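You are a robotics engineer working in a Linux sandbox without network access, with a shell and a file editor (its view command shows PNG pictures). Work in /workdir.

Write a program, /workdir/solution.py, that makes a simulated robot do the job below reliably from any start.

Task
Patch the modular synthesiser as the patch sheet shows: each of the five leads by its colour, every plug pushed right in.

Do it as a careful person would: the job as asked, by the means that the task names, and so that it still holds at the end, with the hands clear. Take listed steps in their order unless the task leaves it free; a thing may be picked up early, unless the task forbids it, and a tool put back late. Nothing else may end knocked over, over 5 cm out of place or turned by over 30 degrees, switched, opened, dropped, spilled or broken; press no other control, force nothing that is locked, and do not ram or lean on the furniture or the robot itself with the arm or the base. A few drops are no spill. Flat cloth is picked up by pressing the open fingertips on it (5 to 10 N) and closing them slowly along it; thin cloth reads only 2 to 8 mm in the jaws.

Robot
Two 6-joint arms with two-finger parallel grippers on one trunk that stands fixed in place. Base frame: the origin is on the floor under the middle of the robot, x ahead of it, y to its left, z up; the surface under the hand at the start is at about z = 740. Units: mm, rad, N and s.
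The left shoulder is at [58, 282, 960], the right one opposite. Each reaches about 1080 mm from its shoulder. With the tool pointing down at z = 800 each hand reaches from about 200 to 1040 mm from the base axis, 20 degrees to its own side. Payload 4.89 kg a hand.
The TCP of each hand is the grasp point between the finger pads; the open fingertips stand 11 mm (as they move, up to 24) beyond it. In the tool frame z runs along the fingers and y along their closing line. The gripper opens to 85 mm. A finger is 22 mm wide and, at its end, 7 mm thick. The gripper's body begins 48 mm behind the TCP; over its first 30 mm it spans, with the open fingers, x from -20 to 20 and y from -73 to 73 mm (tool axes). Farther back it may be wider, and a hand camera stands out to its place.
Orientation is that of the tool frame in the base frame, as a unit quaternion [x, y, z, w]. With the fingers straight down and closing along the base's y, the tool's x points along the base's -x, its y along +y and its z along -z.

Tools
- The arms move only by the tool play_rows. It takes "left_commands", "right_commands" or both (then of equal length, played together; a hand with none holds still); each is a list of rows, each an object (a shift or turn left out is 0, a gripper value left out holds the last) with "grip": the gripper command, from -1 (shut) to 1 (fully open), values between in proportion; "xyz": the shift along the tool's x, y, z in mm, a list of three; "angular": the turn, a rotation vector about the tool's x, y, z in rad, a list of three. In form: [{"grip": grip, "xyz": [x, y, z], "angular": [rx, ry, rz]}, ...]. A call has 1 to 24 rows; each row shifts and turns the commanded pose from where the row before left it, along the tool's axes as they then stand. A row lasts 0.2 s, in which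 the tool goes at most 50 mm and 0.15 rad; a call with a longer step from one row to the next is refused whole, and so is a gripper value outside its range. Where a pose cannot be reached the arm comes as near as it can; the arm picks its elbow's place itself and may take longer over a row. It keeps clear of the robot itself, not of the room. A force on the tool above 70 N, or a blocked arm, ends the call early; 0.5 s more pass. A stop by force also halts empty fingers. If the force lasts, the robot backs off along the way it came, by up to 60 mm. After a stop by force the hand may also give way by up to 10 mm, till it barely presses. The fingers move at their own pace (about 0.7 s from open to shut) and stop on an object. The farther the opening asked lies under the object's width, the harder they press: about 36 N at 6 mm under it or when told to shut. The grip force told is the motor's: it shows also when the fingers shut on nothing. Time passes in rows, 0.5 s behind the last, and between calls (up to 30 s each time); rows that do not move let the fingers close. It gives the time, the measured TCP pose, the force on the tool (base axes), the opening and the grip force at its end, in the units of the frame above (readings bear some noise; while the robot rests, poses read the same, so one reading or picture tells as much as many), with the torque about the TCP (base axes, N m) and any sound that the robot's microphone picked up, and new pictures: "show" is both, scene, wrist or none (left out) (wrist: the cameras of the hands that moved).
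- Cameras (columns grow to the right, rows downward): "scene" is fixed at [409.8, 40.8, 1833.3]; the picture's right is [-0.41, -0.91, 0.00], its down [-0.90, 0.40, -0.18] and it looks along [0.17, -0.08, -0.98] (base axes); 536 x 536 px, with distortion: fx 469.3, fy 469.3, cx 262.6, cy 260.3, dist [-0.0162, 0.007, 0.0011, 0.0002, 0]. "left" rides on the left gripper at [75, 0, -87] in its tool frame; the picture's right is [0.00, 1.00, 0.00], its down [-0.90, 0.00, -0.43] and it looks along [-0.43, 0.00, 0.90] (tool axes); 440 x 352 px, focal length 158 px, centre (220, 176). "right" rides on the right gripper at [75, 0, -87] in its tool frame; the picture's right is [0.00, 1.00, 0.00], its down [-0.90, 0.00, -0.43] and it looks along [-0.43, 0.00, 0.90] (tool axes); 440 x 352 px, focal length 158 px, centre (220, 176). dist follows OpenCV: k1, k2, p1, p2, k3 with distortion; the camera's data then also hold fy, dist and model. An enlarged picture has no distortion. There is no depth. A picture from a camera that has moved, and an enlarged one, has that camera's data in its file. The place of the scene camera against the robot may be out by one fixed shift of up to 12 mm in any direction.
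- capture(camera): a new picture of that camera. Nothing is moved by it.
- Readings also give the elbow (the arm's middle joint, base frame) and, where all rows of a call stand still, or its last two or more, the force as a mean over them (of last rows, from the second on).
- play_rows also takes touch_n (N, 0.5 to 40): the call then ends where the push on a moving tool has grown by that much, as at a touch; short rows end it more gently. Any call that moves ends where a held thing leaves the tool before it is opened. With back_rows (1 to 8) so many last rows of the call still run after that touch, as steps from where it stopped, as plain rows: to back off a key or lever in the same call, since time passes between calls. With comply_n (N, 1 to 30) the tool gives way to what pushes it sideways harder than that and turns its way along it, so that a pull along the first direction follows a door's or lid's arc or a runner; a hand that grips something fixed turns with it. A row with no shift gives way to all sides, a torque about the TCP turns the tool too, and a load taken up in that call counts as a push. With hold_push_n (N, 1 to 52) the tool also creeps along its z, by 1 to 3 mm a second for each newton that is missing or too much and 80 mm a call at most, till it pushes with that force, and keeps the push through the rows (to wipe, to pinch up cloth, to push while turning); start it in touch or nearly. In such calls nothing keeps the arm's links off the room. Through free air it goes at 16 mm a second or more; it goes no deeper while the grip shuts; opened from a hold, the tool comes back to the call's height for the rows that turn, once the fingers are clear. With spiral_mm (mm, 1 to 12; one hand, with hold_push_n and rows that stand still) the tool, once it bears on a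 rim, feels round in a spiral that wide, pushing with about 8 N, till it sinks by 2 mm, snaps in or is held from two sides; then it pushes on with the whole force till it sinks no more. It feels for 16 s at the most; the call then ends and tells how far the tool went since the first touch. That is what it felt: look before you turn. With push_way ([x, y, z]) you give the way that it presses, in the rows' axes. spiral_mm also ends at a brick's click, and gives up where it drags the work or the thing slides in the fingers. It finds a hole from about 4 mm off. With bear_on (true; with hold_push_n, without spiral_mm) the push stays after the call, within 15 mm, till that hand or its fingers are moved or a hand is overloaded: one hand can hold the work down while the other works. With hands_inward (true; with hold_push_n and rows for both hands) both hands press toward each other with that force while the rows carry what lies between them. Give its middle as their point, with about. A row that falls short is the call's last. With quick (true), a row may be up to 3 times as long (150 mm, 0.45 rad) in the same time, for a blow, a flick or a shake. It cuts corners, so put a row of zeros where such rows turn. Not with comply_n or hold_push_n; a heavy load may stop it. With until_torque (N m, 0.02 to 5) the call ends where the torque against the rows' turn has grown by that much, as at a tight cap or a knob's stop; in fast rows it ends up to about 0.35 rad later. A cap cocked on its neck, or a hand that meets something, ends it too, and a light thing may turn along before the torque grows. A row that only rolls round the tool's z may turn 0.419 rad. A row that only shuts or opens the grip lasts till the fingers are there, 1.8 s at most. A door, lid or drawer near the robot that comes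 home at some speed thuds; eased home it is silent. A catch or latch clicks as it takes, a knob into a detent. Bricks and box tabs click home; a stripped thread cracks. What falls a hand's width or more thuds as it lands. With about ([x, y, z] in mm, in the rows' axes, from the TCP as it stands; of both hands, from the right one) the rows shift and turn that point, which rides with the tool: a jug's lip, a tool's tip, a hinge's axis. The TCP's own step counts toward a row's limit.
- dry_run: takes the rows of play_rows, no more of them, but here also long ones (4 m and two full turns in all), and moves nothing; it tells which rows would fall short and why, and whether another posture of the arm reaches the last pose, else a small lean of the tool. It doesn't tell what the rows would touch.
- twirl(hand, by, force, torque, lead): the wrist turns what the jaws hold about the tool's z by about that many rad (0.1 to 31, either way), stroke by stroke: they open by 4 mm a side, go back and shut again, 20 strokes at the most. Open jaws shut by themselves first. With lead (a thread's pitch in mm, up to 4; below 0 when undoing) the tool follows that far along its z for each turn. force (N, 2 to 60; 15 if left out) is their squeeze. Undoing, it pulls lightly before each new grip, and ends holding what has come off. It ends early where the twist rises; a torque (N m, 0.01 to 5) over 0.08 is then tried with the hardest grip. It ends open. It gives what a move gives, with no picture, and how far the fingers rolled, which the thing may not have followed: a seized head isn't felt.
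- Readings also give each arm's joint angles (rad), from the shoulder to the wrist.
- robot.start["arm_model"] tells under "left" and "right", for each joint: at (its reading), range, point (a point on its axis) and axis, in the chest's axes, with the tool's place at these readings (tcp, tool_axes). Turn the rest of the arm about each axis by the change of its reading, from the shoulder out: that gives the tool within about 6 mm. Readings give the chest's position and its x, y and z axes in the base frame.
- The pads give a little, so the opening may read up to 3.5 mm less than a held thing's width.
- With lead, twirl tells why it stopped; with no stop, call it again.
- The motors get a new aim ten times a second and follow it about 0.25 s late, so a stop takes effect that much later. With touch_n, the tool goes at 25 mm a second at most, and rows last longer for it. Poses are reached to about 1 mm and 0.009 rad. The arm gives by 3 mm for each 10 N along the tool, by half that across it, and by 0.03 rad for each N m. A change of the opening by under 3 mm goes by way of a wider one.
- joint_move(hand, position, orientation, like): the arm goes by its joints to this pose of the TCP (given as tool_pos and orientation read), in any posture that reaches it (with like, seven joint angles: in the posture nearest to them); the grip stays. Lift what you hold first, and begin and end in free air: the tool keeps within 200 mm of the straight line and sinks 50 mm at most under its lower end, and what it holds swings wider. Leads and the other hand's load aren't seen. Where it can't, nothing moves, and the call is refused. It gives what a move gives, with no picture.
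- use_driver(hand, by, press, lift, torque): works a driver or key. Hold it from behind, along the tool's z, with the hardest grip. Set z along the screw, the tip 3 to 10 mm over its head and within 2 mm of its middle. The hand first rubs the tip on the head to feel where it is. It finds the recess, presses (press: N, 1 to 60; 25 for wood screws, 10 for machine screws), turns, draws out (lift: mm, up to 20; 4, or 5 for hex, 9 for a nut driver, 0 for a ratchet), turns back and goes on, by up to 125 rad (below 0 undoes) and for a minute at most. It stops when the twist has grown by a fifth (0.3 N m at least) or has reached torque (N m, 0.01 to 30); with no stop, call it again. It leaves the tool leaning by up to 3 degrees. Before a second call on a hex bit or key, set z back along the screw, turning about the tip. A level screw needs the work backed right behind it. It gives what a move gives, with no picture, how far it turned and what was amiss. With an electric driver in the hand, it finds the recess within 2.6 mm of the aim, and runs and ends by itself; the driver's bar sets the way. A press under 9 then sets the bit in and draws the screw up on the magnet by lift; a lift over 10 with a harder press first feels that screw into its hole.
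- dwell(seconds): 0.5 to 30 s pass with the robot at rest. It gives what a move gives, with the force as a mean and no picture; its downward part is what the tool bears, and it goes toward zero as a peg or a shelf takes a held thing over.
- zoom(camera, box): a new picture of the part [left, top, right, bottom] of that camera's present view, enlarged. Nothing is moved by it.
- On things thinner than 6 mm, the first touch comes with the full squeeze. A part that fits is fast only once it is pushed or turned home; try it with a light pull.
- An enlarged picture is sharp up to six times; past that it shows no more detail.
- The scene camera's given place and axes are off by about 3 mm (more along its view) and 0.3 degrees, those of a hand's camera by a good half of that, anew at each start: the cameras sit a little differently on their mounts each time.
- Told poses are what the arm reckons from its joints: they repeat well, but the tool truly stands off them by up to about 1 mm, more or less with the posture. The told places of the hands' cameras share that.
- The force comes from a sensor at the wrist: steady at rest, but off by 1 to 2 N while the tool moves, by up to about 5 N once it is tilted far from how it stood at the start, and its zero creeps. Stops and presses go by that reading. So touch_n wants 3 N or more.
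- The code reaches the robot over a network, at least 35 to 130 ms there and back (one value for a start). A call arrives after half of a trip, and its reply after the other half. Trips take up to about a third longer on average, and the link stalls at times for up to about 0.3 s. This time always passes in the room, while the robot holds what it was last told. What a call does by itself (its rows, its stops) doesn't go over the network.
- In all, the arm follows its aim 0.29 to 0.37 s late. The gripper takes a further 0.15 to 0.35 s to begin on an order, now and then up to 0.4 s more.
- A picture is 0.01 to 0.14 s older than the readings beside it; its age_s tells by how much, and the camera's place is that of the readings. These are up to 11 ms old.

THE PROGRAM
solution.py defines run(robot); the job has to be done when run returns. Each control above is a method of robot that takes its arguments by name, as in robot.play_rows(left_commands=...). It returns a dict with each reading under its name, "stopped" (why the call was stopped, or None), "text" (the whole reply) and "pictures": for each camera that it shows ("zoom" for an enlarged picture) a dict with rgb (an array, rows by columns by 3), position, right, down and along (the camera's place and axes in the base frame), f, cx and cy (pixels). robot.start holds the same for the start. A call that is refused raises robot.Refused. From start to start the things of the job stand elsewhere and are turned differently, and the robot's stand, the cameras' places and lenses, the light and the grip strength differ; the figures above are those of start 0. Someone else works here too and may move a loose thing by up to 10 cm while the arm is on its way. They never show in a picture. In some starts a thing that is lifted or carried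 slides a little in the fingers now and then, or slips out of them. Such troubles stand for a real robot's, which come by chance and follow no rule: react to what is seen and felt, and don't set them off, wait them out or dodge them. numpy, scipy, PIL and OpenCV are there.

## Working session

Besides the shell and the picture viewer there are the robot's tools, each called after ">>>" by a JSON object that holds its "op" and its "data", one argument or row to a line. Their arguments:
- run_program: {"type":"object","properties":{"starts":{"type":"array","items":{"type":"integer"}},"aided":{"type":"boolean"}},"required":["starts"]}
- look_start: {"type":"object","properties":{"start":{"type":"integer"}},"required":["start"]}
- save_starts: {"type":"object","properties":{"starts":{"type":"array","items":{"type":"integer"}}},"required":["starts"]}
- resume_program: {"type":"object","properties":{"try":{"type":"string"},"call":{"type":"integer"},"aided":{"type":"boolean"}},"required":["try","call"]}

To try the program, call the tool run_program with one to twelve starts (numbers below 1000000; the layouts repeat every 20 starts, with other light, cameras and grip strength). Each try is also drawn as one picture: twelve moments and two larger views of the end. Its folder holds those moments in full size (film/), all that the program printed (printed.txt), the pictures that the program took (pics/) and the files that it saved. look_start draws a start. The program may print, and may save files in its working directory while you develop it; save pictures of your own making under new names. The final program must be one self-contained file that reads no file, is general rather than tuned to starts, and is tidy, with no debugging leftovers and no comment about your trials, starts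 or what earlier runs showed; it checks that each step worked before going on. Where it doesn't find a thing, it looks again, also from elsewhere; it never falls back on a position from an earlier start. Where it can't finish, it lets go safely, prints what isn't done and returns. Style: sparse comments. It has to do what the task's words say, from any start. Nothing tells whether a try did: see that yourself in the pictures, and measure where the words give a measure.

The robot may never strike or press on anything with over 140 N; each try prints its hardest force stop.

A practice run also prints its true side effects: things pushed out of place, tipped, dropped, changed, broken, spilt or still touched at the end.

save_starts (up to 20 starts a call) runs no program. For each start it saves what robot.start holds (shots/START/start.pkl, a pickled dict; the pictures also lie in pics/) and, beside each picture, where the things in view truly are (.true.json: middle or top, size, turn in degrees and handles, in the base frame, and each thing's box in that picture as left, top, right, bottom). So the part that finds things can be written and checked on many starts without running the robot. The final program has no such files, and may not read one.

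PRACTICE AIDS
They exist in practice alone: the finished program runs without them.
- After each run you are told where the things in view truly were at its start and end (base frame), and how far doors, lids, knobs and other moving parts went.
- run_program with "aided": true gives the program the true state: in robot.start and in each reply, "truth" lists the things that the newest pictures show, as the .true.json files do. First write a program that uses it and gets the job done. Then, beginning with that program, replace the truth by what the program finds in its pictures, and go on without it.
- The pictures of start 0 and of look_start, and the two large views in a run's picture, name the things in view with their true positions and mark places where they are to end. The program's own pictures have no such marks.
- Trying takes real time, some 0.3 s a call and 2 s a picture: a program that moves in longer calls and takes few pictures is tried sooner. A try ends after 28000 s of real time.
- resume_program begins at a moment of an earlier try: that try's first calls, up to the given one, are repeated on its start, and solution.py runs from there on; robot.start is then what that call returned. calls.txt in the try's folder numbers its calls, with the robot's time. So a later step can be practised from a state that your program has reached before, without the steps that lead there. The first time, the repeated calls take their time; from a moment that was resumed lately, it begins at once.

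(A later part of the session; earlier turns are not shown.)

```bash
cd /workdir && cat src/a_core.py src/b_arm.py
```

```text
"""Patch the modular synthesiser as its patch sheet shows."""

from functools import partial

import cv2
import numpy as np
from scipy import ndimage
from scipy.optimize import least_squares
from scipy.spatial.transform import Rotation
from scipy.special import softmax

DEG = np.pi / 180
UP, LEVEL = np.array([0.0, 0.0, 1.0]), np.array([1.0, 1.0, 0.0])
DESK = 740.0
COLOURS = ("yellow", "green", "blue", "red", "white")
TINTS = dict(zip(COLOURS, np.array([(0, 1, -1), (-1, 1, 0), (-1, 0, 1), (1, -1, 0), (1 / 3,) * 3], np.float32)))

# Synthesiser and sheet. Their frames stand on the desk: x into the face, y to the left.
MODULE = 61.0
JACK_HEIGHT = 42.0
JACKS = np.array([[0, (5.5 - k) * MODULE / 2, JACK_HEIGHT] for k in range(12)])
SHEET_WIDTH, SHEET_LENGTH, SHEET_LEAN = 420.0, 306.0, 30 * DEG

# Plug. Its frame lies where the pin meets the body, x along the pin.
PIN, BODY, BOOT = 14.0, 24.0, 10.0
BODY_RADIUS, CABLE_RADIUS = 5.0, 2.2

# The hand leans back over the cable, which keeps it off the knobs.
LEAN = 30 * DEG
FINGERTIP = np.array([2.5, 0.0, -26.7])  # the leaning fingers' lowest corner, from the TCP
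GRIP_SPOT = -22.5  # where along the plug that corner goes
HANG_BEHIND, HANG_BELOW = 60.0, 394.0  # the free end of a lifted lead, from the TCP

# Balls (x, y, z, radius) that cover the hand and its camera, in the tool's frame.
HAND = np.array([(0, y * side, z, radius) for side in (1, -1) for y, z, radius in
                 ((12, 14, 11), (14, -8, 14), (32, -32, 20), (48, -50, 20), (48, -68, 20))]
                + [(0, 0, -100, 42), (0, 0, -150, 50), (0, 0, -240, 62), (82, 0, -98, 33)], float)

# Edges of an open finger in the tool's frame: both ends, and the way from dark to light.
FINGER_EDGES = np.array([((-12.7, 43.7, -17), (-12.7, 43.7, 4), (0, -1, 0)),
                         ((-8, 42.6, 10.05), (6, 42.6, 10.05), (0, -1, 0)),
                         ((9.3, 45.5, -24), (9.3, 45.5, 5), (0, 1, 0)),
                         ((9.3, 43, 9.55), (9.3, 44.6, 9.55), (0.8, 0, 0.6)),
                         ((9.3, 46.5, -25.5), (9.3, 49.5, -25.5), (0.7, 0, 0.7)),
                         ((9.3, 50.85, -24), (9.3, 50.85, -2), (0, -1, 0))])


class Trouble(Exception):
    """A step did not work."""


# ---------------------------------------------------------------- geometry

class Frame:
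    def __init__(self, origin, axes):
        self.origin = np.array(origin, float)
        self.axes = np.array(axes, float)

    @classmethod
    def level(cls, x, y, z, yaw, pitch=0.0):
        return cls([x, y, z], Rotation.from_euler("ZY", [yaw, -pitch]).as_matrix())

    @property
    def yaw(self):
        return np.arctan2(-self.axes[0, 1], self.axes[1, 1])

    @property
    def pitch(self):
        return np.arcsin(self.axes[2, 0])

    def out(self, points):
        return np.asarray(points) @ self.axes.T + self.origin

    def into(self, points):
        return (np.asarray(points) - self.origin) @ self.axes

    def shifted(self, shift):
        return Frame(self.origin + shift, self.axes)

    def raised_to(self, height):
        return self.shifted(UP * max(DESK + height - self.origin[2], 0))

    def inverse(self):
        return Frame(-self.origin @ self.axes, self.axes.T)

    def __matmul__(self, other):
        return Frame(self.out(other.origin), self.axes @ other.axes)


def tool_at(position, yaw, lean=LEAN):
    return Frame(position, Frame.level(0, 0, 0, yaw, lean).axes @ np.diag([-1.0, 1.0, -1.0]))


def heading(yaw):
    return np.array([np.cos(yaw), np.sin(yaw), 0.0])


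def wrap(angle):
    return (angle + np.pi) % (2 * np.pi) - np.pi


def grid(*axes):
    return np.stack(np.meshgrid(*axes, indexing="ij"), -1).astype(float)


class Picture:
    def __init__(self, data, correction):
        self.rgb = np.asarray(data["rgb"], np.float32)
        self.told = Frame(data["position"], np.array([data["right"], data["down"], data["along"]]).T)
        self.eye = self.told @ correction
        self.f = data["f"]
        self.centre = np.array([data["cx"], data["cy"]])
        self.lightness = np.log(self.rgb.mean(2) + 8)

    def project(self, points):
        local = self.eye.into(points)
        return self.centre + self.f * local[..., :2] / np.maximum(local[..., 2:], 1.0)

    def sample(self, points, image=None):
        """Values at the given points of the room; NaN outside the picture."""
        image = self.rgb if image is None else image
        pixels = self.project(points).reshape(-1, 2) - 0.5
        count = len(pixels)
        table = np.pad(pixels, ((0, -count % 1024), (0, 0))).reshape(-1, 1024, 2)
        values = cv2.remap(image, np.clip(table, -9, 9999).astype(np.float32), None,
                           cv2.INTER_LINEAR, borderValue=(np.nan,) * 4)
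        return values.reshape(-1, *image.shape[2:])[:count].reshape(np.shape(points)[:-1] + image.shape[2:])


# ---------------------------------------------------------------- arms

WRIST_BEHIND, WRIST_ASIDE, WRIST_LINK, ARM_LENGTH = 242.0, 134.0, 100.0, 817.0

# Where an idle hand waits, the right one short of the floor lamp, and its elbow and shoulder then.
RESTS = {1: ((330, 660, 1120), (0, 277, 1355), (183, 358, 960)),
         -1: ((260, -600, 980), (-20, -190, 1300), (188, -369, 960))}


class Arm:
    def __init__(self, robot, name):
        self.robot = robot
        self.name = name
        self.side = 1 if name == "left" else -1
        self.reply = robot.start
        self.base = np.add(robot.start["chest position"], robot.start["arm_model"][name]["point"][0])
        self.rest = tool_at(RESTS[self.side][0], 20 * DEG * self.side, 0)
        self.ready = tool_at([380, 250 * self.side, DESK + 250], 0, 0)
        self.heard = ""
        self.knocks = 0
        self.correction = Frame(np.zeros(3), np.eye(3))
        self.lens = Picture(robot.start["pictures"][name], self.correction)
        self.mount = self.pose.inverse() @ self.lens.told

    def read(self, what):
        return self.reply[f"{self.name}_{what}"]

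    @property
    def pose(self):
        return Frame(self.read("tool_pos"), Rotation.from_quat(self.read("orientation")).as_matrix())

    @property
    def gap(self):
        return self.read("finger_gap")

    @property
    def force(self):
        return np.array(self.read("force"), float)

    def play(self, rows, **options):
        """Plays the rows; tells whether all of them ran."""
        for first in range(0, len(rows), 24):
            self.reply = self.robot.play_rows(**{f"{self.name}_commands": rows[first:first + 24]}, **options)
            self.heard += f" {self.reply.get('heard', '')}"
            trace(self, rows[first:first + 24], options)  #D
            if self.reply["stopped"] or "out of reach" in self.reply["text"]:
                return False
        return True

    def bearing(self, tool):
        """Where the arm points when its tool is there."""
        x, y = (tool.out([0, 0, -WRIST_BEHIND]) - self.base)[:2]
        return np.arctan2(y, x) + self.side * np.arcsin(min(WRIST_ASIDE / np.hypot(x, y), 1))

    def wrist_turn(self, tool):
        return wrap(tool.yaw - self.bearing(tool))

    def forearm_end(self, tool):
        """Points along the joint between forearm and wrist, ending in the forearm."""
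        across = heading(self.bearing(tool) + 90 * DEG)
        inward = np.cross(across, tool.axes[:, 2])
        joint = tool.out([0, 0, -WRIST_BEHIND]) + WRIST_LINK * inward / np.linalg.norm(inward)
        return joint + np.outer([0, 0.5, 1], across * self.side * WRIST_ASIDE)

    def clearance(self, tool, solids):
        centres = np.vstack([tool.out(HAND[:, :3]), self.forearm_end(tool)])
        radii = np.r_[HAND[:, 3], 50, 50, 50]
        return min((solid.distance(centres) - radii).min() for solid in solids)

    def reaches(self, tool):
        joint, _, forearm = self.forearm_end(tool)
        hand, elbow, shoulder = RESTS[-self.side]
        wrist = tool.out([0, 0, -WRIST_BEHIND])
        apart = np.linalg.norm([(tool.origin - hand) * LEVEL, (wrist - hand) * LEVEL, joint - elbow, wrist - shoulder], axis=1)
        return (200 < np.linalg.norm(forearm - self.base) < ARM_LENGTH - 20 and (apart > [240, 240, 310, 220]).all()
                and abs(self.wrist_turn(tool)) < 158 * DEG)

    def drawn_in(self, tool):
        """The pose, brought as much nearer as the arm's length demands."""
        for _ in range(4):
            span = self.forearm_end(tool)[2] - self.base
            excess = max(np.linalg.norm(span) - (ARM_LENGTH - 20), 0)
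            tool = tool.shifted(-excess * span * LEVEL / np.hypot(*span[:2]))
        return tool

    def steps(self, start, goal, step):
        """Poses along the way, swinging round on the side that the wrist allows."""
        swing = self.bearing(goal) + self.wrist_turn(goal) - self.bearing(start) - self.wrist_turn(start)
        swung = Rotation.from_rotvec(swing * UP).as_matrix() @ start.axes
        tilt = Rotation.from_matrix(swung.T @ goal.axes).as_rotvec()
        shift = goal.origin - start.origin
        count = np.ceil(max(np.linalg.norm(shift) / step, (abs(swing) + np.linalg.norm(tilt)) / 0.145) - 1e-6)
        return [Frame(start.origin + part * shift,
                      Rotation.from_rotvec(part * swing * UP).as_matrix() @ start.axes
                      @ Rotation.from_rotvec(part * tilt).as_matrix())
                for part in np.arange(1, count + 1) / max(count, 1)]

    def feel(self, *goals, step=48.0, settle=0, gap=None, **options):
        """Moves through the goals; tells whether it got there without a stop."""
        rows, here = [], self.pose
        for goal in goals:
            for there in self.steps(here, goal, step):
                change = here.inverse() @ there
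                rows.append({"xyz": change.origin.tolist(),
                             "angular": Rotation.from_matrix(change.axes).as_rotvec().tolist()})
                here = there
        rows += [{"xyz": [0.0, 0.0, 0.0]} for _ in range(settle or not rows)]
        if gap is not None:
            rows[0]["grip"] = gap / 42.5 - 1
        return self.play(rows, **options)

    def move(self, *goals, **options):
        if not self.feel(*goals, **options):
            self.knocks += any(word in str(self.reply["stopped"]) for word in ("blocked", "force"))
            raise Trouble(f"the {self.name} arm was stopped: {self.reply['stopped'] or 'out of reach'}")

    def press(self, way, force, **options):
        self.feel(settle=6, hold_push_n=force, push_way=(way @ self.pose.axes).tolist(), **options)

    def set_gap(self, gap):
        self.play([{"grip": gap / 42.5 - 1}])

    def pixel_of(self, points):
        local = (self.pose @ self.mount @ self.correction).into(points)
        return self.lens.centre + self.lens.f * local[..., :2] / np.maximum(local[..., 2:], 1.0)

    def enlarge(self, pixel, times):
        half = self.lens.centre / times
        middle = np.clip(pixel, half, 2 * self.lens.centre - half)
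        box = np.r_[middle - half, middle + half].tolist()
        return Picture(self.robot.zoom(camera=self.name, box=box)["pictures"]["zoom"], self.correction)

    def look_at(self, point, times):
        return self.enlarge(self.pixel_of(point), times)

    def calibrate(self):
        """Measures from the open fingers how the camera sits on the hand."""
        edges = np.concatenate([FINGER_EDGES, FINGER_EDGES * [1, -1, 1]])
        points, ways = np.linspace(edges[:, 0], edges[:, 1], 12), edges[:, 2]
        steps = np.arange(-5, 6)
        for pose in (self.pose, self.ready):
            self.move(pose, gap=85, settle=1)
            tool = self.pose
            picture = self.look_at(tool.out([0, 0, -8]), 2.3)
            image = cv2.GaussianBlur(picture.lightness, (0, 0), 1)
            shift = np.zeros(3)
            for size in (1.4, 0.4, 0.1):
                shifts = shift + grid(steps, steps, steps).reshape(-1, 3) * size
                light, dark = (picture.sample(tool.out(points + shifts[:, None, None] + band * ways), image)
                               for band in (size + 0.2, -size - 0.2))
                contrast = np.nan_to_num(light - dark).mean((1, 2))
                shift = shifts[contrast.argmax()]
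            log("calibrate", self.name, shift.round(2), contrast.max().round(2))  #D
            if contrast.max() > 0.2:
                self.correction = Frame(-shift @ self.mount.axes, np.eye(3))
                return
```

```bash
cd /workdir && cat src/y_job.py | head -420
```

```text
# ---------------------------------------------------------------- the job

def tool_for(spot):
    """The pose that grips at this spot, with the fingertips on the desk."""
    return Frame([*spot.origin[:2], DESK], spot.axes) @ tool_at(-FINGERTIP, 0)


def grip_spot(plug):
    return plug @ Frame.level(GRIP_SPOT, 0, -BODY_RADIUS, 0)


class Job:
    def __init__(self, robot):
        self.arm, self.idle = Arm(robot, "left"), Arm(robot, "right")
        self.panel = self.sheet = None
        self.patch = {}
        self.seated = set()
        self.inspected = self.panel_moved = False
        self.refuge = None  # where what the hand holds can be put down
        self.laid = {}
        self.tried = []
        self.setbacks = dict.fromkeys(COLOURS, 0)
        self.troubles = 0
        plug = Frame.level(0, 0, DESK + BODY_RADIUS, 0)
        self.grip = plug.inverse() @ tool_for(grip_spot(plug))

    @property
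    def solids(self):
        """The synthesiser, its sheet, and the room left for the mixer's sheet and for the floor lamp."""
        left, right = (Frame(self.panel.origin + [0, y, 0], np.eye(3)) for y in (720, -765))
        return [Solid(self.panel, -14, 112, 390, 144), Solid(self.sheet, 0, 195, SHEET_WIDTH, 265, SHEET_LEAN),
                Solid(left, 100, 400, 400, 265), Solid(right, -20, 120, 100, 440)]

    def facing(self, x, y, z, lean=LEAN):
        """A pose of the tool, given in the panel's frame."""
        return tool_at(self.panel.out([x, y, z]), self.panel.yaw, lean)

    def at_jack(self, jack, back, aside=0.0, up=0.0):
        """The pose of the tool with its plug that far from being seated."""
        return self.panel @ Frame.level(*(JACKS[jack] + [-back, aside, up]), 0) @ self.grip

    def travel(self, goal, **options):
        """Goes to a pose, over the top where the straight way isn't free."""
        arm = self.arm
        for height in (0, 140, 240, 340):
            ends = [arm.drawn_in(end.raised_to(height)) for end in (arm.pose, goal)]
            if all(arm.clearance(pose, self.solids) > 12 for pose in arm.steps(*ends, 30)):
                break
        arm.move(*ends, goal, **options)

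    def swap_arms(self):
        self.travel(self.arm.ready)
        self.arm.move(self.arm.rest)
        self.arm, self.idle = self.idle, self.arm
        self.arm.move(self.arm.ready)

    # ------------------------------------------------------------ looking

    def find_panel(self):
        arm = self.arm
        for x, y, z in ((430, 40, 330), (360, 140 * arm.side, 400), (480, -60 * arm.side, 340)):
            arm.move(arm.pose.raised_to(300), tool_at([x, y, DESK + z], 0), gap=85, settle=1)
            picture = arm.look_at([x + 230, y, DESK + 70], 1.3)
            panel, match = find_pattern(picture, picture.lightness, panel_pattern(), np.arange(450, 900, 10),
                                        np.arange(-280, 360, 8), np.arange(-28, 29, 4) * DEG)
            keep("wide", picture.rgb, picture=picture)  #D
            log("panel", panel.out([50, 0, 0]).round(1), round(panel.yaw / DEG, 1), round(match, 2), truth_of("modular"))  #D
            if match < 0.7:
                continue
            views = []
            for y in (90, -90):
                arm.move(tool_at(panel.out([-110, y, 180]), panel.yaw), settle=1)
                picture = arm.look_at(panel.out([0, y, JACK_HEIGHT]), 3)
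                views.append((picture, find_holes(picture, panel, set(range(12)) - self.seated, 10)))
            if sum(len(holes) for _, holes in views) >= 2:
                self.panel = fit_panel(views, panel, [5, 5, 1, DEG])
                self.panel_moved = False
                return
        raise Trouble("the synthesiser was not found")

    def read_sheet(self):
        arm = self.arm
        for x, y, z in ((-30, 0, 400), (-60, 90, 430), (-60, -90, 430), (-130, 0, 460)):
            arm.move(self.facing(x, y, z, 40 * DEG), settle=1)
            picture = arm.look_at(self.panel.out([250, y, 190]), 1.4)
            near = self.panel.out([110, 0, 0])
            sheet, match = find_pattern(picture, np.log(picture.rgb[..., 2] + 8), sheet_pattern(),
                                        near[0] + np.arange(-40, 240, 8), near[1] + np.arange(-280, 280, 8),
                                        np.arange(-24, 25, 4) * DEG)
            log("sheet", sheet.origin.round(), round(sheet.yaw / DEG, 1), round(match, 2))  #D
            if match < 0.55:
                continue
            picture = arm.look_at(sheet.out(on_sheet(SHEET_WIDTH / 2, 85)), 2.0)
            keep("sheet", picture.rgb, picture=picture, sheet=sheet)  #D
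            try:
                self.patch, self.sheet = read_patch(picture, sheet), sheet
                return
            except Trouble:
                continue
        raise Trouble("the patch sheet could not be read")

    def survey(self, far=False):
        """A plan of the desk's middle and the working arm's near or far side; from elsewhere after a setback."""
        arm = self.arm
        x, y = ((-35, 240), (0, 260), (-60, 200))[self.troubles % 3]
        self.travel(arm.drawn_in(self.facing(x, (y - 380 * far) * arm.side, 480, 0)), gap=85, settle=1)
        sides = np.sort(np.array([-450, 200] if far else [-230, 560]) * arm.side)
        return Plan(arm, self.panel, self.solids, (-400, sides[0]), (310, sides[1]))

    def survey_round(self, place):
        x, y, _ = self.panel.into(place)
        self.travel(self.arm.drawn_in(self.facing(x + 50, y, 280, 0)), gap=85, settle=1)
        return Plan(self.arm, self.panel, self.solids, (x - 110, y - 150), (x + 130, y + 150))

    def inspect(self):
        """Looks which jacks have their plug; gives those whose plug stands out, and how far."""
        arm = self.arm
        colours = {jack: colour for colour, jacks in self.patch.items() for jack in jacks}
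        depths = {}
        for jacks in np.array_split(sorted(colours), 2):
            y = JACKS[jacks, 1].mean()
            self.travel(arm.drawn_in(self.facing(-30, y, 190, 10 * DEG)), gap=85, settle=1)
            picture = arm.look_at(self.panel.out([-20, y, JACK_HEIGHT]), 3)
            keep("final", picture.rgb, picture=picture, panel=self.panel)  #D
            for jack in jacks.tolist():
                depth = plug_depth(picture, self.panel @ Frame.level(*JACKS[jack], 0), colours[jack])
                if depth is not None:
                    depths[jack] = depth
        log("inspect", {k: round(float(v), 1) for k, v in depths.items()})  #D
        self.seated = set(depths)
        home = np.clip(np.median([0, *depths.values()]), -1, 2)
        return {jack: home - depth for jack, depth in depths.items() if home - depth > 1.6}

    # ------------------------------------------------------------ picking up

    def holds(self, arm, plan, spots, radius):
        """Those spots that the arm can grip, as (merit, spot)."""
        options = []
        for spot in spots:
            tool = tool_for(spot)
            room = plan.finger_room(spot, radius)
            clearance = arm.clearance(tool, self.solids)
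            tries = sum(np.hypot(*(spot.origin - place)[:2]) < 12 for place in self.tried)
            if radius > 3: log("  hold", arm.name, spot.origin.round(), "room", room, "clear", round(clearance), "turn", round(arm.wrist_turn(tool) / DEG), arm.reaches(tool), tries)  #D
            if room > radius + 11 and clearance > 6 and tries < 2 and arm.reaches(tool.shifted(UP * 50)):
                merit = room / 15 + min(clearance, 40) / 25 - abs(arm.wrist_turn(tool)) / 3 - 3 * tries
                options.append((merit, spot))
        return options

    def plug_holds(self, arm, plan, colour):
        return self.holds(arm, plan, [grip_spot(plug) for plug in plan.plugs(colour)], BODY_RADIUS)

    def cable_holds(self, arm, plan, colour):
        strands = plan.strands(colour)
        spots = [strand @ Frame.level(0, 0, 0, turn, pitch)
                 for strand in strands for turn in (0, np.pi) for pitch in (0, -22 * DEG) if len(strands) > 10]
        caught = plan.caught(colour, self.solids[0])
        return [(merit + spot.pitch - 2 * plan.sample(caught, spot.origin[None])[0], spot)
                for merit, spot in self.holds(arm, plan, spots, CABLE_RADIUS)]

    def close_on(self, radius):
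        self.arm.set_gap(0)
        self.check_held(radius)

    def check_held(self, radius=BODY_RADIUS):
        if abs(self.arm.gap - 2 * radius) > 2.5:
            raise Trouble(f"the grip is lost, the fingers stand at {self.arm.gap} mm")

    def pick_up(self, spot, radius, rise=0.0):
        """Feels for the desk and grips that much above it."""
        arm = self.arm
        tool = tool_for(spot)
        arm.move(tool.shifted(UP * 62), tool.shifted(UP * 22), gap=2 * radius + 7)
        if arm.feel(tool.shifted(UP * 6), step=5.5, touch_n=6):
            arm.feel(tool.shifted(UP * -6), step=1.5, touch_n=4)
        log("touch height", round(arm.pose.origin[2] - tool.origin[2], 1), "rise", round(rise, 1))  #D
        if arm.pose.origin[2] - tool.origin[2] > 2.4:
            arm.move(arm.pose.shifted(UP * 70))
            raise Trouble("something lies under the fingers")
        if rise > 1.2:
            arm.move(arm.pose.shifted(UP * rise))
        self.refuge = tool
        self.close_on(radius)
        if radius > 3: self.inhand("h0")  #D
        self.tried.pop()

    def sight_plug(self, colour, spot):
        """Measures a plug on the desk in two close views."""
        arm = self.arm
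        above = tool_for(spot).shifted(UP * 70)
        pairs = [[above @ Frame.level(0, middle + half, 0, 0) for half in (55, -55)] for middle in (0, 55, -55)]
        pair = max(pairs, key=lambda pair: min(min(arm.clearance(pose, self.solids), 15) - 50 * (not arm.reaches(pose))
                                               for pose in pair))
        plug = spot @ Frame.level(-GRIP_SPOT, 0, BODY_RADIUS, 0)
        eyes, plugs = [], []
        for pose, go in zip(pair, (self.travel, arm.move)):
            go(pose, gap=40, settle=1)
            picture = arm.look_at(spot.origin, 4.5)
            view = plug.out([-BODY / 2, 0, 0]) - picture.eye.origin
            tint = np.log(picture.rgb + 12) @ TINTS[colour]
            keep("close", picture.rgb, picture=picture, plug=plug, colour=colour)  #D
            plug, contrast = refine_plug(partial(picture.sample, image=tint), view, Frame.level(*plug.origin, plug.yaw),
                                         [2, 0.7, 0.25], np.arange(-32, 13, 4) * DEG)
            log("close", colour, plug.out([-10, 0, 0]).round(1), round(plug.yaw / DEG, 1), contrast.round(2))  #D
            if contrast.min() < 0.25:
                raise Trouble(f"the {colour} plug is not where it was seen")
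            eyes.append(picture.eye.origin)
            plugs.append(plug)
        return triangulate(np.array(eyes), plugs)

    def take_plug(self, colour, spot):
        self.tried.append(spot.origin)
        plug = self.sight_plug(colour, spot)
        log("stereo", colour, plug.origin.round(1), "pitch", round(plug.pitch / DEG, 1), [((plug.into(c) + [10, 0, 0]).round(1), round((y - plug.yaw / DEG + 90) % 180 - 90), t - 90) for c, y, t in truth_of(colour + " patch plug") if np.linalg.norm(plug.into(c) + [10, 0, 0]) < 15])  #D
        if not (-28 * DEG < plug.pitch < 15 * DEG and DESK < plug.origin[2] < DESK + 18
                and self.arm.clearance(tool_for(grip_spot(plug)), self.solids) > 0):
            raise Trouble(f"the {colour} plug cannot be gripped as it lies")
        self.pick_up(grip_spot(plug), BODY_RADIUS, GRIP_SPOT * np.sin(plug.pitch))

    def inhand(self, name):  #D
        plug = self.arm.pose @ self.grip.inverse()  #D
        picture = self.arm.look_at(plug.out([-12, 0, 0]), 6)  #D
        keep(name, picture.rgb, picture=picture, plug=plug, tool=self.arm.pose, panel=self.panel)  #D
        log("inhand", name, [(plug.into(c).round(1) + [10, 0, 0], (round(y - plug.yaw / DEG) + 90) % 180 - 90, t) for c, y, t in truth_of("patch plug") if np.linalg.norm(plug.into(c) + [10, 0, 0]) < 20])  #D

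    def take_cable(self, spot):
        self.tried.append(spot.origin)
        self.travel(tool_for(spot).shifted(UP * 70), gap=20)
        self.pick_up(spot, CABLE_RADIUS)

    def take_seated(self, jack, back=0.0):
        """Grips the plug that is in this jack."""
        arm = self.arm
        tool = self.at_jack(jack, back)
        self.travel(tool @ Frame.level(0, 0, -70, 0), gap=2 * BODY_RADIUS + 8)
        arm.move(tool @ Frame.level(0, 0, -20, 0), step=25)
        if not arm.feel(tool, step=4, touch_n=6):
            self.let_go()
            raise Trouble("something is in the fingers' way")
        arm.set_gap(0)

    def let_go(self):
        arm = self.arm
        self.refuge = None
        arm.set_gap(min(arm.gap + 8, 85))
        arm.move(arm.pose @ Frame.level(0, 0, -70, 0), step=24)

    def put_down(self):
        """Sets what the hand holds back on the desk."""
        arm = self.arm
        if self.refuge is None:
            return
        try:
            if arm.gap > 1.5 and np.linalg.norm(arm.pose.origin - self.refuge.origin) > 10:
                self.travel(self.refuge.shifted(UP * 70), step=28)
                arm.feel(self.refuge.shifted(UP * 3), step=5, touch_n=6)
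        finally:
            self.let_go()

    # ------------------------------------------------------------ laying leads out

    def hoist(self, plan, colour, top, radius):
        """Lifts the held lead until it hangs free, and brings it to the top pose."""
        arm = self.arm
        x, y, _ = self.panel.into(arm.pose.origin)
        # A lead that runs under the case goes straight up at its corner, so as not to drag it.
        caught = plan.caught(colour, self.solids[0]).any() and abs(y) > 150 and x > -150
        out = self.facing(0, np.sign(y) * 230, 470) if caught else self.facing(min(x - 60, -40), np.clip(y, -270, 270), 450)
        out = next(filter(arm.reaches, [out, *arm.steps(out, top, 30)]))
        way = (out.origin - arm.pose.origin) * LEVEL
        path = []
        for height in (45, 95, 145, 195):
            poses = [arm.drawn_in(arm.pose.shifted(part * way + UP * height)) for part in np.linspace(caught, 0, 11)]
            path.append(max(poses, key=lambda pose: min(arm.clearance(pose, self.solids), 10)))
        log("hoist", caught, [self.panel.into(p.origin).round() for p in [arm.pose, *path, out]])  #D
        if caught:  #D
            for p in [*path, *arm.steps(path[-1], out.shifted(UP * -130), 30), *arm.steps(out.shifted(UP * -130), out, 30)]: arm.move(p, step=12)  #D
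        arm.move(*path, out.shifted(UP * -130), out, step=12 if caught else 30) if not caught else 0
        self.check_held(radius)
        arm.move(top, step=30, settle=2)

    def lay_out(self, plan, colour, jack, other):
        """Lays the free plug of the held lead on bare desk, within the lead's length of the jack."""
        arm = self.arm
        free = plan.free_radius(colour)
        options = []
        for x, aside in grid(np.arange(-300, -180, 20), np.arange(-260, 261, 20)).reshape(-1, 2):
            way, y = np.sign(aside), JACKS[jack, 1] + aside
            path = [self.facing(x + HANG_BEHIND, y, 450),
                    self.facing(x + HANG_BEHIND, y - way * 200, HANG_BELOW - 190),
                    self.facing(-250, y - way * 200, -FINGERTIP[2])]
            if abs(aside) >= 140 and np.hypot(x, aside) < 350 and all(map(arm.reaches, path)):
                place = self.panel.out([x + 15, y - way * 55, 0])
                merit = (min(plan.sample(free, place[None])[0], 85) + 25 * (way == np.sign(jack - other))
                         - abs(x + 250) / 8 - abs(abs(aside) - 220) / 8)
                options.append((merit, place, *path))
        if not options:
            raise Trouble(f"no place for the {colour} lead is in reach")
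        _, self.laid[colour], top, low, refuge = best_of(options)
        self.hoist(plan, colour, top, BODY_RADIUS)
        self.refuge = refuge
        arm.move(top.shifted(UP * (HANG_BELOW - 450)), low, step=22)
        log("lay", round(_), self.laid[colour].round())  #D
        self.check_held()

    def lay_clear(self, plan, colour):
        """Lays a lead that is held by its cable out in the open."""
        arm = self.arm
        free = plan.free_radius(colour)
        options = []
        for x, y in grid(np.arange(-320, -140, 20), np.arange(60, 340, 20) * arm.side).reshape(-1, 2):
            top, low = self.facing(x, y, 450), self.facing(x, y - 340 * arm.side, 36)
            if arm.reaches(top) and arm.reaches(low):
                room = plan.sample(free, np.linspace(top.origin, low.origin, 12))
                options.append((room.clip(0, 100).mean() - abs(x + 240) / 20, top, low))
        if not options:
            raise Trouble(f"no place for the {colour} lead is in reach")
        _, top, low = best_of(options)
        self.hoist(plan, colour, top, CABLE_RADIUS)
        arm.move(top.shifted(UP * -80), low, step=28)
        self.let_go()

    # ------------------------------------------------------------ plugging in

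    def approach(self, jack):
        """Brings the held plug before the panel, and makes sure that the panel is still there."""
        arm = self.arm
        arm.move(arm.pose.raised_to(100), self.at_jack(jack, 85, 0, 105), step=28, settle=1)
        self.check_held()
        picture = arm.look_at(self.panel.out([0, 0, JACK_HEIGHT]), 1.2)
        place = np.array([[*self.panel.origin[:2], self.panel.yaw]])
        match = pattern_match(picture, picture.lightness, panel_pattern(80), place)[0]
        keep("front", picture.rgb, picture=picture, panel=self.panel)  #D
        log("front", round(match, 2))  #D
        if match < 0.45:
            self.panel_moved = True
            raise Trouble("the synthesiser has been moved")

    def sight_jack(self, jack):
        """Measures the jack from close by, looking past the held lead."""
        arm = self.arm
        for aside in (15, -15, 0):
            arm.move(self.at_jack(jack, 45, aside, 58), step=25, settle=1)
            self.check_held()
            picture = arm.look_at(self.panel.out(JACKS[jack]), 2.5)
            keep("jacks", picture.rgb, picture=picture, panel=self.panel, jack=jack, seated=self.seated)  #D
            holes = find_holes(picture, self.panel, set(range(12)) - self.seated, 7)
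            if jack in holes:
                self.panel = fit_panel([(picture, holes)], self.panel, [2, 2, 0.3, 0.3 * DEG])
                return
        self.panel_moved = True
        raise Trouble(f"jack {jack + 1} was not seen")

    def push_home(self):
        """Pushes only a short way, since the synthesiser stands loose; tells whether the plug snapped in."""
        arm, inward = self.arm, self.panel.axes[:, 0]
        for depth in (8.5, 4.5):
            arm.move(arm.pose.shifted(inward * depth), step=4.5)
            log("push", depth, self.panel.into((arm.pose @ self.grip.inverse()).origin).round(1), arm.force, arm.heard)  #D
            arm.move(arm.pose.shifted(inward * -2))
            if "snap" in arm.heard:
                return True
        return False

    def way_to_seat(self):
        return -self.panel.into((self.arm.pose @ self.grip.inverse()).origin)[0]

    def plug_in(self, jack):
        arm = self.arm
        self.approach(jack)
        for _ in range(2):
            self.sight_jack(jack)
            self.inhand("h1")  #D
            arm.move(self.at_jack(jack, PIN + 9, 0, 8), self.at_jack(jack, PIN + 6), step=20, settle=1)
            arm.heard = ""
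            arm.feel(self.at_jack(jack, -3), step=2, touch_n=7)
            log("touched", jack, round(self.way_to_seat(), 1), arm.heard)  #D
            if self.way_to_seat() > PIN / 2:
                arm.press(self.panel.axes[:, 0], 10, spiral_mm=5)
                log("spiral", (self.panel.into((arm.pose @ self.grip.inverse()).origin) - JACKS[jack]).round(1), arm.heard)  #D
            if self.way_to_seat() < PIN - 4 and self.push_home():
                self.let_go()
                if "pop" in arm.heard:
                    raise Trouble("the plug came out again")
                self.seated.add(jack)
                return
            arm.move(arm.pose.shifted(self.panel.axes[:, 0] * -(PIN + 8)), step=6)
        arm.move(self.at_jack(jack, 60, 0, 60), step=25)
        raise Trouble(f"the plug did not snap into jack {jack + 1}")

    def unplug(self, jack):
        self.take_seated(jack)
        self.refuge = self.facing(-250, JACKS[jack, 1], -FINGERTIP[2])
        self.arm.move(self.at_jack(jack, PIN + 16), step=5)
        self.check_held()
        self.seated.discard(jack)

    # ------------------------------------------------------------ the steps

    def reaches_jack(self, arm, jack):
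        return arm.reaches(self.at_jack(jack, -5)) and arm.reaches(self.at_jack(jack, 85, 0, 105))

    def use_arm_for(self, jack):
        if not self.reaches_jack(self.arm, jack):
            self.swap_arms()

    def choose_lead(self, colours):
        """The lead that is easiest to get: its colour, the plan, whether by a plug, and the spot."""
        for far in (False, False, True, True):
            arm, plan, options = self.arm, self.survey(far), []
            for colour in colours:
                burden = 3 * (plan.lead(colour)[1] - 1) + self.setbacks[colour] / 2
                options += [(merit + 5 - burden, colour, True, spot) for merit, spot in self.plug_holds(arm, plan, colour)]
                options += [(merit - burden, colour, False, spot) for merit, spot in self.cable_holds(arm, plan, colour)]
            options = [option for option in options
                       if far or self.panel.into(plan.middle(option[1]))[1] * arm.side > -65]
            if options:
                _, colour, by_plug, spot = best_of(options)
```

```bash
cd /workdir && sed -n 420,560p src/y_job.py; cat src/z_dev.py; cat tmp/exp_tail.py; cat tmp/fz.sh lg.sh sm.sh
```

```text
                _, colour, by_plug, spot = best_of(options)
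                log("== begin", colour, by_plug, round(_, 1), spot.origin.round(), round(spot.yaw / DEG))  #D
                return colour, plan, by_plug, spot
            self.swap_arms()
        self.setbacks[min(colours, key=self.setbacks.get)] += 4
        raise Trouble("no lead that can be taken was seen")

    def begin_lead(self, colour, plan, by_plug, spot):
        if not by_plug:
            self.setbacks[colour] += 1
            self.take_cable(spot)
            self.lay_clear(plan, colour)
            return
        jacks = sorted(self.patch[colour],
                       key=lambda jack: (not self.reaches_jack(self.arm, jack), -jack * self.arm.side))
        self.take_plug(colour, spot)
        self.lay_out(plan, colour, *jacks)
        self.plug_in(jacks[0])

    def finish_lead(self, colour):
        """Plugs in the free end; where that cannot be taken, lays the lead out anew by its other end."""
        jack, first = sorted(self.patch[colour], key=self.seated.__contains__)
        log("== finish", colour, jack)  #D
        self.use_arm_for(jack)
        for close in (True, False)[colour not in self.laid:]:
            plan = self.survey_round(self.laid[colour]) if close else self.survey()
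            for arm in (self.arm, self.idle):
                holds = self.plug_holds(arm, plan, colour)
                if holds and self.reaches_jack(arm, jack):
                    if arm is self.idle:
                        self.swap_arms()
                    self.take_plug(colour, best_of(holds)[1])
                    self.plug_in(jack)
                    return
        log("== unplug", colour, first)  #D
        if not self.reaches_jack(self.arm, first):
            self.swap_arms()
            plan = self.survey()
        self.inspect()
        if first in self.seated and jack not in self.seated:
            self.setbacks[colour] += 1
            self.unplug(first)
            self.lay_out(plan, colour, first, jack)
            self.plug_in(first)

    def check_plugs(self):
        """Looks at all plugs, and pushes in those that stand out."""
        proud = self.inspect()
        for jack, back in proud.items():
            log("== push again", jack, back)  #D
            self.use_arm_for(jack)
            self.take_seated(jack, back)
            self.arm.heard = ""
            self.push_home()
            self.let_go()
        self.inspected = not proud

    def open_colours(self):
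        return [colour for colour in COLOURS if not self.seated.issuperset(self.patch.get(colour, [None]))]

    def step(self):
        """Does the next thing; False when nothing is left that could be done."""
        if self.panel_moved:
            self.find_panel()
            self.check_plugs()
        colours = [colour for colour in self.open_colours() if self.setbacks[colour] < 8]
        if not colours:
            if self.inspected:
                return False
            self.check_plugs()
            return True
        self.inspected = False
        begun = [colour for colour in colours if self.seated & set(self.patch[colour])]
        colour, *hold = begun[:1] or self.choose_lead(colours)
        try:
            if begun:
                self.finish_lead(colour)
            else:
                self.begin_lead(colour, *hold)
        except Trouble:
            self.setbacks[colour] += 1
            raise
        return True

    def work(self):
        for arm in (self.idle, self.arm):
            arm.calibrate()
        self.idle.move(self.idle.ready, self.idle.rest)
        self.find_panel()
        self.read_sheet()
        for _ in range(45):
            try:
                self.put_down()
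                if not self.step():
                    break
            except Trouble as trouble:
                log("!! TROUBLE", trouble)  #D
                self.troubles += 1
                if self.arm.knocks + self.idle.knocks > 2 or self.troubles > 20:
                    raise
                print(f"Trying again: {trouble}.")
        self.survey()  #D
        log("END", self.open_colours(), [(t["name"][0], *(self.panel.into(t["centre"]) / [1, 30.5, 1] * [1, -1, 1] + [10, 5.5, -42]).round(1).tolist()) for t in _state["truth"] or [] if "plug" in t["name"]])  #D

    def withdraw(self):
        self.put_down()
        arm = self.arm
        arm.move(arm.drawn_in(arm.pose.raised_to(300)), arm.ready, arm.rest)


def best_of(options):
    return max(options, key=lambda option: option[0])


def run(robot):
    job = Job(robot)
    for part in (job.work, job.withdraw):
        try:
            part()
        except (Trouble, robot.Refused) as trouble:
            log("!! STOP", trouble)  #D
            print(f"Stopped: {trouble}.")
    if job.open_colours():
        print(f"Not patched: {', '.join(job.open_colours())}.")
    elif not job.inspected:
        print("Not every plug was seen to be right in.")
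    else:
        print("All five leads are patched.")


import pickle as _pk, time as _tm  #D
_state = {"n": 0, "truth": None, "t0": _tm.time(), "t": 0}  #D
np.set_printoptions(suppress=True, linewidth=200)  #D
def log(*a):  #D
    with open("log.txt", "a") as f: print(f"[{_state.get('calls', 0)} {_state['t']:.0f}s/{_tm.time() - _state['t0']:.0f}]", *a, file=f)  #D
def trace(arm, rows, options):  #D
    _state["t"] = arm.reply["time_s"]  #D
    log("  .", arm.name[0], len(rows), arm.pose.origin, round(arm.pose.yaw / DEG), "F", arm.force, "gap", arm.gap, {k: v for k, v in options.items() if k != "push_way"} or "", arm.reply.get("heard", ""), (arm.reply["stopped"] or "")[:130], [l for l in arm.reply["text"].splitlines() if "out of reach" in l] or "")  #D
def keep(name, image=None, **data):  #D
    _state["n"] += 1  #D
    base = f"k{_state['n']:03d}_{name}"  #D
    def plain(v):  #D
        if isinstance(v, Picture): return {"rgb": v.rgb.astype(np.uint8), "position": v.eye.origin, "right": v.eye.axes[:, 0], "down": v.eye.axes[:, 1], "along": v.eye.axes[:, 2], "f": v.f, "cx": v.centre[0], "cy": v.centre[1]}  #D
        if isinstance(v, Frame): return ("frame", v.origin, v.axes)  #D
        if isinstance(v, (list, tuple)): return [plain(x) for x in v]  #D
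        return v  #D
    _pk.dump({**{k: plain(v) for k, v in data.items()}, "truth": _state["truth"]}, open(base + ".pkl", "wb"))  #D
    if image is not None: cv2.imwrite(base + ".jpg", np.nan_to_num(image)[::-1, ::-1, ::-1].clip(0, 255).astype(np.uint8))  #D
    log("keep", base)  #D
class _Spy:  #D
    Refused = property(lambda self: self._r.Refused)  #D
    def __init__(self, robot):  #D
        self._r = robot; self.start = dict(robot.start); _state["truth"] = robot.start.get("truth")  #D
        if "left" not in self.start.get("pictures", {}): self.start["pictures"] = {c: robot.capture(camera=c)["pictures"][c] for c in ("left", "right")}  #D
    def __getattr__(self, name):  #D
        def call(**kw):  #D
            _state["calls"] = _state.get("calls", 0) + 1  #D
            r = getattr(self._r, name)(**kw)  #D
            if r.get("truth"): _state["truth"] = r["truth"]  #D
            return r  #D
        return call  #D
def truth_of(name):  #D
    return [(t["centre"], t.get("yaw", 90) - 90, t.get("tilt")) for t in _state["truth"] or [] if name in t["name"]]  #D
_run = run  #D
def run(robot): _run(_Spy(robot))  #D

def _run(robot):
    job = Job(robot); arm = job.arm
    import glob
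    job.idle.calibrate = lambda: 0
    arm.calibrate()
    job.seated = {1, 4}
    job.find_panel(); job.read_sheet()
    colour, *hold = job.choose_lead(["red"])
    job.begin_lead(colour, *hold)
    job.survey()
    print(truth_of("modular"), truth_of("red patch plug"))
for r in "$@"; do ./lg.sh $r "== begin|hoist" 220; ./lg.sh $r "." 200 | awk '/hoist/{f=1} f&&/ \. /{print}' | sed -e 's/.*\. [lr] [0-9]* \[ *[-0-9.]* [-0-9.]* \([0-9]*\)[.0-9 ]*\] [-0-9]* F/\1/' -e 's/gap [0-9.]*//' | head -42 | tr '\n' ' ' | sed 's/  */ /g'; echo; done
#!/bin/bash
# usage: lg.sh run pattern
grep -E "$2" runs/$1/log.txt | sed -e 's/array//g' -e 's/s\/[0-9]*\]/]/' -e 's/  */ /g' -e 's/\.0\b//g' | sed -e "s/stopped in row \([0-9]*\) ([a-z]* hand): the force on the tool changed.*/TOUCH r\1/" | cut -c1-${3:-150}
#!/bin/bash
# summary of a run dir
./lg.sh $1 "inhand h1|TROUBLE|STOP|==|touched|stereo|\] push|spiral \[|END|inspect" 260 | sed -e 's/inhand //' -e 's/\[[0-9]* [0-9]*\] //' -e 's/[][(),]//g' -e 's/  */ /g' -e 's/stereo [a-z]* [-0-9.]* [-0-9.]* /z/' -e 's/^push \([0-9.]*\) \([-0-9.]*\) [-0-9.]* [-0-9.]* \([-0-9.]*\) [-0-9.]* [-0-9.]*/push \2 F\3/' | awk '/^==|^END|^!!/{printf "\n"} {printf "%s | ", $0}' | cut -c1-${2:-200}; echo
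```

```bash
cd /workdir && cat src/d_leads.py
```

```text
# ---------------------------------------------------------------- leads

def colour_strengths(ratio):
    """From colours relative to a grey ground: how much of each lead's colour there is, 0 to 1."""
    r, g, b = np.moveaxis(ratio, -1, 0)
    strengths = [(np.minimum(r, g) - b) / 1.0,
                 (g - np.maximum(r, b)) / 0.4,
                 (b - (r + g) / 2) / 0.7,
                 (r - g - np.maximum(g - b, 0)) / 0.8,
                 (ratio.min(-1) - 1) / 0.7]
    return np.clip(np.stack(strengths, -1), 0, 1).astype(np.float32)


def ground_colour(picture, distance):
    """The picture without the leads."""
    height, width = picture.rgb.shape[:2]
    shrink = min(distance / picture.f / 2.5, 1)
    small = cv2.resize(picture.rgb, None, fx=shrink, fy=shrink, interpolation=cv2.INTER_AREA)
    padded = np.pad(small.round().astype(np.uint8), ((10, 10), (10, 10), (0, 0)), "reflect")
    return cv2.resize(cv2.medianBlur(padded, 21)[10:-10, 10:-10].astype(np.float32), (width, height))


def plug_outline(view, pitch=0.0):
    """Points and normals of a plug's sides, front, shoulder and boot, as seen along view."""
    along = np.array([np.cos(pitch), 0, np.sin(pitch)])
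    side = np.cross(view, along)
    side /= np.linalg.norm(side)
    ahead = np.cross(side, view / np.linalg.norm(view))
    over = np.cross(along, side)
    over *= 1 if over @ ahead >= 0 else -1

    def edge(places):
        points = [x * along + sign * y * side + z * over for x, y, z, _ in places for sign in (1, -1)]
        normals = [sign * np.cos(turn * DEG) * side + np.sin(turn * DEG) * ahead
                   for *_, turn in places for sign in (1, -1)]
        return np.array(points), np.array(normals)

    return [edge([(x, BODY_RADIUS, 0, 0) for x in np.linspace(2 - BODY, -2, 8)]),
            edge([(-0.2, y, np.sqrt(4.8 ** 2 - y ** 2), 80) for y in (2.0, 2.5, 3.0, 3.5)]),
            edge([(-BODY, y, -np.sqrt(4.8 ** 2 - y ** 2), -70) for y in (4.0, 4.4)]),
            edge([(-BODY - x, 3.5 - 0.075 * x, 0, 0) for x in (6, 8, 10)])]


def outline_contrast(sample, outline, frame, changes, band):
    """For each change (x, y, yaw) of the frame: the step in colour across each part of the outline."""
    cos, sin = np.cos(changes[:, 2:]), np.sin(changes[:, 2:])
    contrasts = []
    for points, normals in outline:
        sides = []
        for x, y, z in ((points - band * normals).T, (points + band * normals).T):
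            moved = np.stack([changes[:, :1] + cos * x - sin * y, changes[:, 1:2] + sin * x + cos * y, z + 0 * cos], -1)
            sides.append(np.nan_to_num(sample(frame.out(moved))).mean(1))
        contrasts.append(sides[0] - sides[1])
    return np.array(contrasts).T


def refine_plug(sample, view, plug, sizes, pitches=(0.0,)):
    """Fits a plug's frame to its outline; also gives the contrast of the outline's parts."""
    steps = np.arange(-4, 5)
    for size in sizes:
        changes = grid(steps, steps, steps * 2.5 * DEG).reshape(-1, 3) * size
        changes[:, 1] += changes[:, 2] * BODY / 2
        contrast = np.array([outline_contrast(sample, plug_outline(view @ plug.axes, pitch), plug, changes,
                                              0.7 + 0.6 * sizes[-1] + 0.5 * size) for pitch in pitches])
        weights = softmax(contrast @ [3, 2, 1, 1] * 30)
        x, y, yaw = weights.sum(0) @ changes
        plug = plug @ Frame.level(x, y, 0, yaw)
    return plug @ Frame.level(0, 0, 0, 0, weights.sum(1) @ pitches), np.tensordot(weights, contrast)


def triangulate(eyes, plugs):
    """A plug's frame in space, from the frames that fit it as each of two eyes sees it."""
    rays = np.array([plug.origin - eye for eye, plug in zip(eyes, plugs)])
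    lengths = np.linalg.lstsq(rays.T * [1, -1], eyes[1] - eyes[0], rcond=None)[0]
    along = np.cross(*np.cross(rays, [plug.axes[:, 0] for plug in plugs]))
    x, y, z = along * np.sign(along @ plugs[0].axes[:, 0])
    return Frame.level(*(eyes + lengths[:, None] * rays).mean(0), np.arctan2(y, x), np.arctan2(z, np.hypot(x, y)))


def plug_depth(picture, seat, colour):
    """How far beyond its seat the plug of this colour stands; None if it isn't in the jack."""
    desk = picture.sample(seat.out(grid(np.arange(-55, -35, 2), np.arange(-30, 31, 2), [0])))
    ratio = (picture.rgb + 4) / (np.nanmedian(desk.reshape(-1, 3), 0) + 4)
    strength = colour_strengths(ratio)[..., COLOURS.index(colour)].copy()
    plug, contrast = refine_plug(lambda points: picture.sample(points, strength), seat.origin - picture.eye.origin,
                                 seat @ Frame.level(-4, 0, 0, 0), [2, 0.7, 0.2])
    depth, aside, _ = seat.into(plug.origin)
    return depth if contrast[[0, 3]].min() > 0.35 and abs(aside) < 3 and depth > 2 - PIN else None


class Plan:
    """Part of the desk as a hand sees it from above, at 1 mm a cell."""

    def __init__(self, arm, panel, solids, low, high):
        self.frame = Frame([*panel.out([*low, 0])[:2], DESK + BODY_RADIUS - 1], panel.axes)
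        shape = np.subtract(high, low).astype(int)
        points = self.frame.out(grid(np.arange(shape[0]), np.arange(shape[1]), [0])[:, :, 0])
        eye = arm.pose.out(arm.mount.origin)
        height = eye[2] - DESK
        times = height / arm.lens.f / 0.72
        tile = 2 * arm.lens.centre / times - 3
        pixels = arm.pixel_of(points)
        # The fingers take up the picture from a little under its middle.
        pixels = pixels.reshape(-1, 2).clip(2, arm.lens.centre * [2, 1.11] - 2)
        first, last = pixels.min(0), pixels.max(0)
        middles = [np.linspace(b - size / 2, a + size / 2, int(np.ceil((b - a + 0.1) / size)))
                   for a, b, size in zip(first, last, tile)]

        layers = np.full((*shape, 8), np.nan, np.float32)
        pictures = []  #D
        for middle in grid(*middles).reshape(-1, 2):
            picture = arm.enlarge(middle, times)
            pictures.append(picture)  #D
            ground = ground_colour(picture, height)
            seen = np.dstack([colour_strengths((picture.rgb + 4) / (ground + 4)), ground])
            layers = np.where(np.isnan(layers), picture.sample(points, seen), layers)

        hidden = np.isnan(layers[..., 0]).astype(np.uint8)
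        for solid in solids:
            corners = solid.corners()
            shadow = eye + (corners - eye) * (eye[2] - self.frame.origin[2]) / np.maximum(eye[2] - corners[:, 2:], 20)
            hull = cv2.convexHull(np.rint(self.frame.into(shadow)[:, 1::-1]).astype(np.int32))
            cv2.fillConvexPoly(hidden, hull, 1)
            cv2.polylines(hidden, [hull], True, 1, 9)
        ground = np.log(np.nan_to_num(layers[..., 5:]) + 4)
        hue = ground[..., 0] - ground[..., 2]
        off_desk = (hidden == 0) & (np.abs(hue - np.median(hue[hidden == 0])) > 0.38)
        labels, _ = ndimage.label((hidden == 0) & ~ndimage.binary_dilation(off_desk, iterations=5))
        hidden = labels != np.bincount(labels[labels > 0], minlength=2)[1:].argmax() + 1
        self.strength = np.where(hidden[..., None], 0, layers[..., :5])
        self.hidden = hidden
        self.taken = (hidden | (ndimage.gaussian_filter(self.strength.max(2), 0.7) > 0.4)).astype(np.float32)
        self.rgb = np.full((*shape, 3), np.nan)  #D
        for p in pictures: self.rgb = np.where(np.isnan(self.rgb), p.sample(points), self.rgb)  #D
        keep("plan", self.rgb, pics=pictures, panel=panel, tool=arm.pose, low=low, high=high, solids=[s.frame for s in solids])  #D

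    def sample(self, image, points, outside=0.0):
        cells = np.moveaxis(self.frame.into(points)[..., :2], -1, 0)
        return ndimage.map_coordinates(image, cells, order=1, cval=outside)

    def lead(self, colour):
        """The cells that show this lead, and in how many pieces other leads cut it."""
        labels, _ = ndimage.label(self.strength[..., COLOURS.index(colour)] > 0.4, np.ones((3, 3)))
        sizes = [np.hypot(rows.stop - rows.start, columns.stop - columns.start)
                 for rows, columns in ndimage.find_objects(labels)]
        pieces = 1 + np.flatnonzero(np.array(sizes) > 36)
        return np.isin(labels, pieces), len(pieces)

    def middle(self, colour):
        return self.frame.out([*np.argwhere(self.lead(colour)[0]).mean(0), 0])

    def caught(self, colour, solid):
        """The cells of a lead that lie a short way along it from where it meets the solid."""
        cells, _ = self.lead(colour)
        meeting = np.zeros_like(cells)
        meeting[cells] = solid.distance(self.frame.out(np.pad(np.argwhere(cells), ((0, 0), (0, 1))))) < 14
        return ndimage.binary_dilation(meeting, np.ones((3, 3)), iterations=130, mask=cells).astype(np.float32)

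    def plugs(self, colour):
        strength = self.strength[..., COLOURS.index(colour)]
        cells = np.argwhere(ndimage.distance_transform_edt(self.lead(colour)[0]) > 3.9)
        yaws = np.tile(np.arange(0, 360, 6) * DEG, len(cells))
        middles = np.repeat(cells, 60, 0)
        changes = np.c_[middles + np.c_[np.cos(yaws), np.sin(yaws)] * BODY / 2, yaws]

        def sample(points):
            return self.sample(strength, points)

        contrast = outline_contrast(sample, plug_outline(-UP), self.frame, changes, 2.0)
        scores = np.where((contrast > [0.45, 0.3, 0.35, 0.6]).all(1), contrast @ [3, 2, 1, 1] / 7, 0)
        found = []
        while len(found) < 2 and scores.max(initial=0) > 0.62:
            best = scores.argmax()
            plug = self.frame @ Frame.level(*changes[best, :2], 1, changes[best, 2])
            found.append(refine_plug(sample, -UP, plug, [0.4])[0])
            log("plug", colour, found[-1].out([-10, 0, 0]).round(1), round(found[-1].yaw / DEG), contrast[best].round(2))  #D
            x, y, _ = plug.into(self.frame.out(np.pad(middles, ((0, 0), (0, 1))))).T
            scores[(np.abs(x + BODY / 2) < BODY) & (np.abs(y) < BODY_RADIUS + 1)] = 0
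        return found

    def strands(self, colour):
        """Frames along the lead's cable, x along it."""
        cells, _ = self.lead(colour)
        strength = self.strength[..., COLOURS.index(colour)]
        xx, xy, yy = (ndimage.gaussian_filter(strength, 2.5, order=order) for order in ((2, 0), (1, 1), (0, 2)))
        thick = ndimage.binary_dilation(ndimage.distance_transform_edt(cells) > 3.9, iterations=14)
        ridge = np.where(cells & ~thick, -xx - yy, 0)
        found = []
        while ridge.max() > 0.04:
            x, y = np.unravel_index(ridge.argmax(), ridge.shape)
            yaw = np.arctan2(2 * xy[x, y], xx[x, y] - yy[x, y]) / 2
            found.append(self.frame @ Frame.level(x, y, 0, yaw))
            ridge[max(x - 5, 0):x + 6, max(y - 5, 0):y + 6] = 0
        return found

    def finger_room(self, spot, radius):
        """How far to both sides of a gripping spot the desk is bare."""
        offsets = np.arange(radius + 3.5, 30.0)
        length = min(1.6 * radius / np.tan(LEAN + spot.pitch), 22)
        cells = grid(np.arange(-2 - radius, 2 + length), offsets, [0])[:, :, 0]
        taken = sum(self.sample(self.taken, spot.out(cells * [1, sign, 1]), 1.0).sum(0) for sign in (1, -1))
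        return offsets[taken > 1].min(initial=offsets[-1])

    def free_radius(self, colour):
        """For each cell, the distance to anything but this lead."""
        own = ndimage.binary_dilation(self.strength[..., COLOURS.index(colour)] > 0.25, iterations=3)
        return ndimage.distance_transform_edt(~self.hidden & ((self.taken == 0) | own))


class Solid:
    """A block on the desk whose front may lean back."""

    def __init__(self, frame, front, back, width, height, lean=0.0):
        self.frame, self.front, self.back = frame, front, back
        self.width, self.height, self.lean = width, height, lean

    def corners(self):
        top = self.front + self.height * np.tan(self.lean)
        profile = [(self.front, 0), (self.back, 0), (top, self.height), (self.back, self.height)]
        return self.frame.out([(x, side * self.width / 2, z) for x, z in profile for side in (1, -1)])

    def distance(self, points):
        x, y, z = self.frame.into(points).T
        before = (self.front - x) * np.cos(self.lean) + z * np.sin(self.lean)
        gaps = [np.maximum(before, x - self.back), np.abs(y) - self.width / 2, z - self.height]
        return np.linalg.norm(np.maximum(gaps, 0), axis=0)
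```

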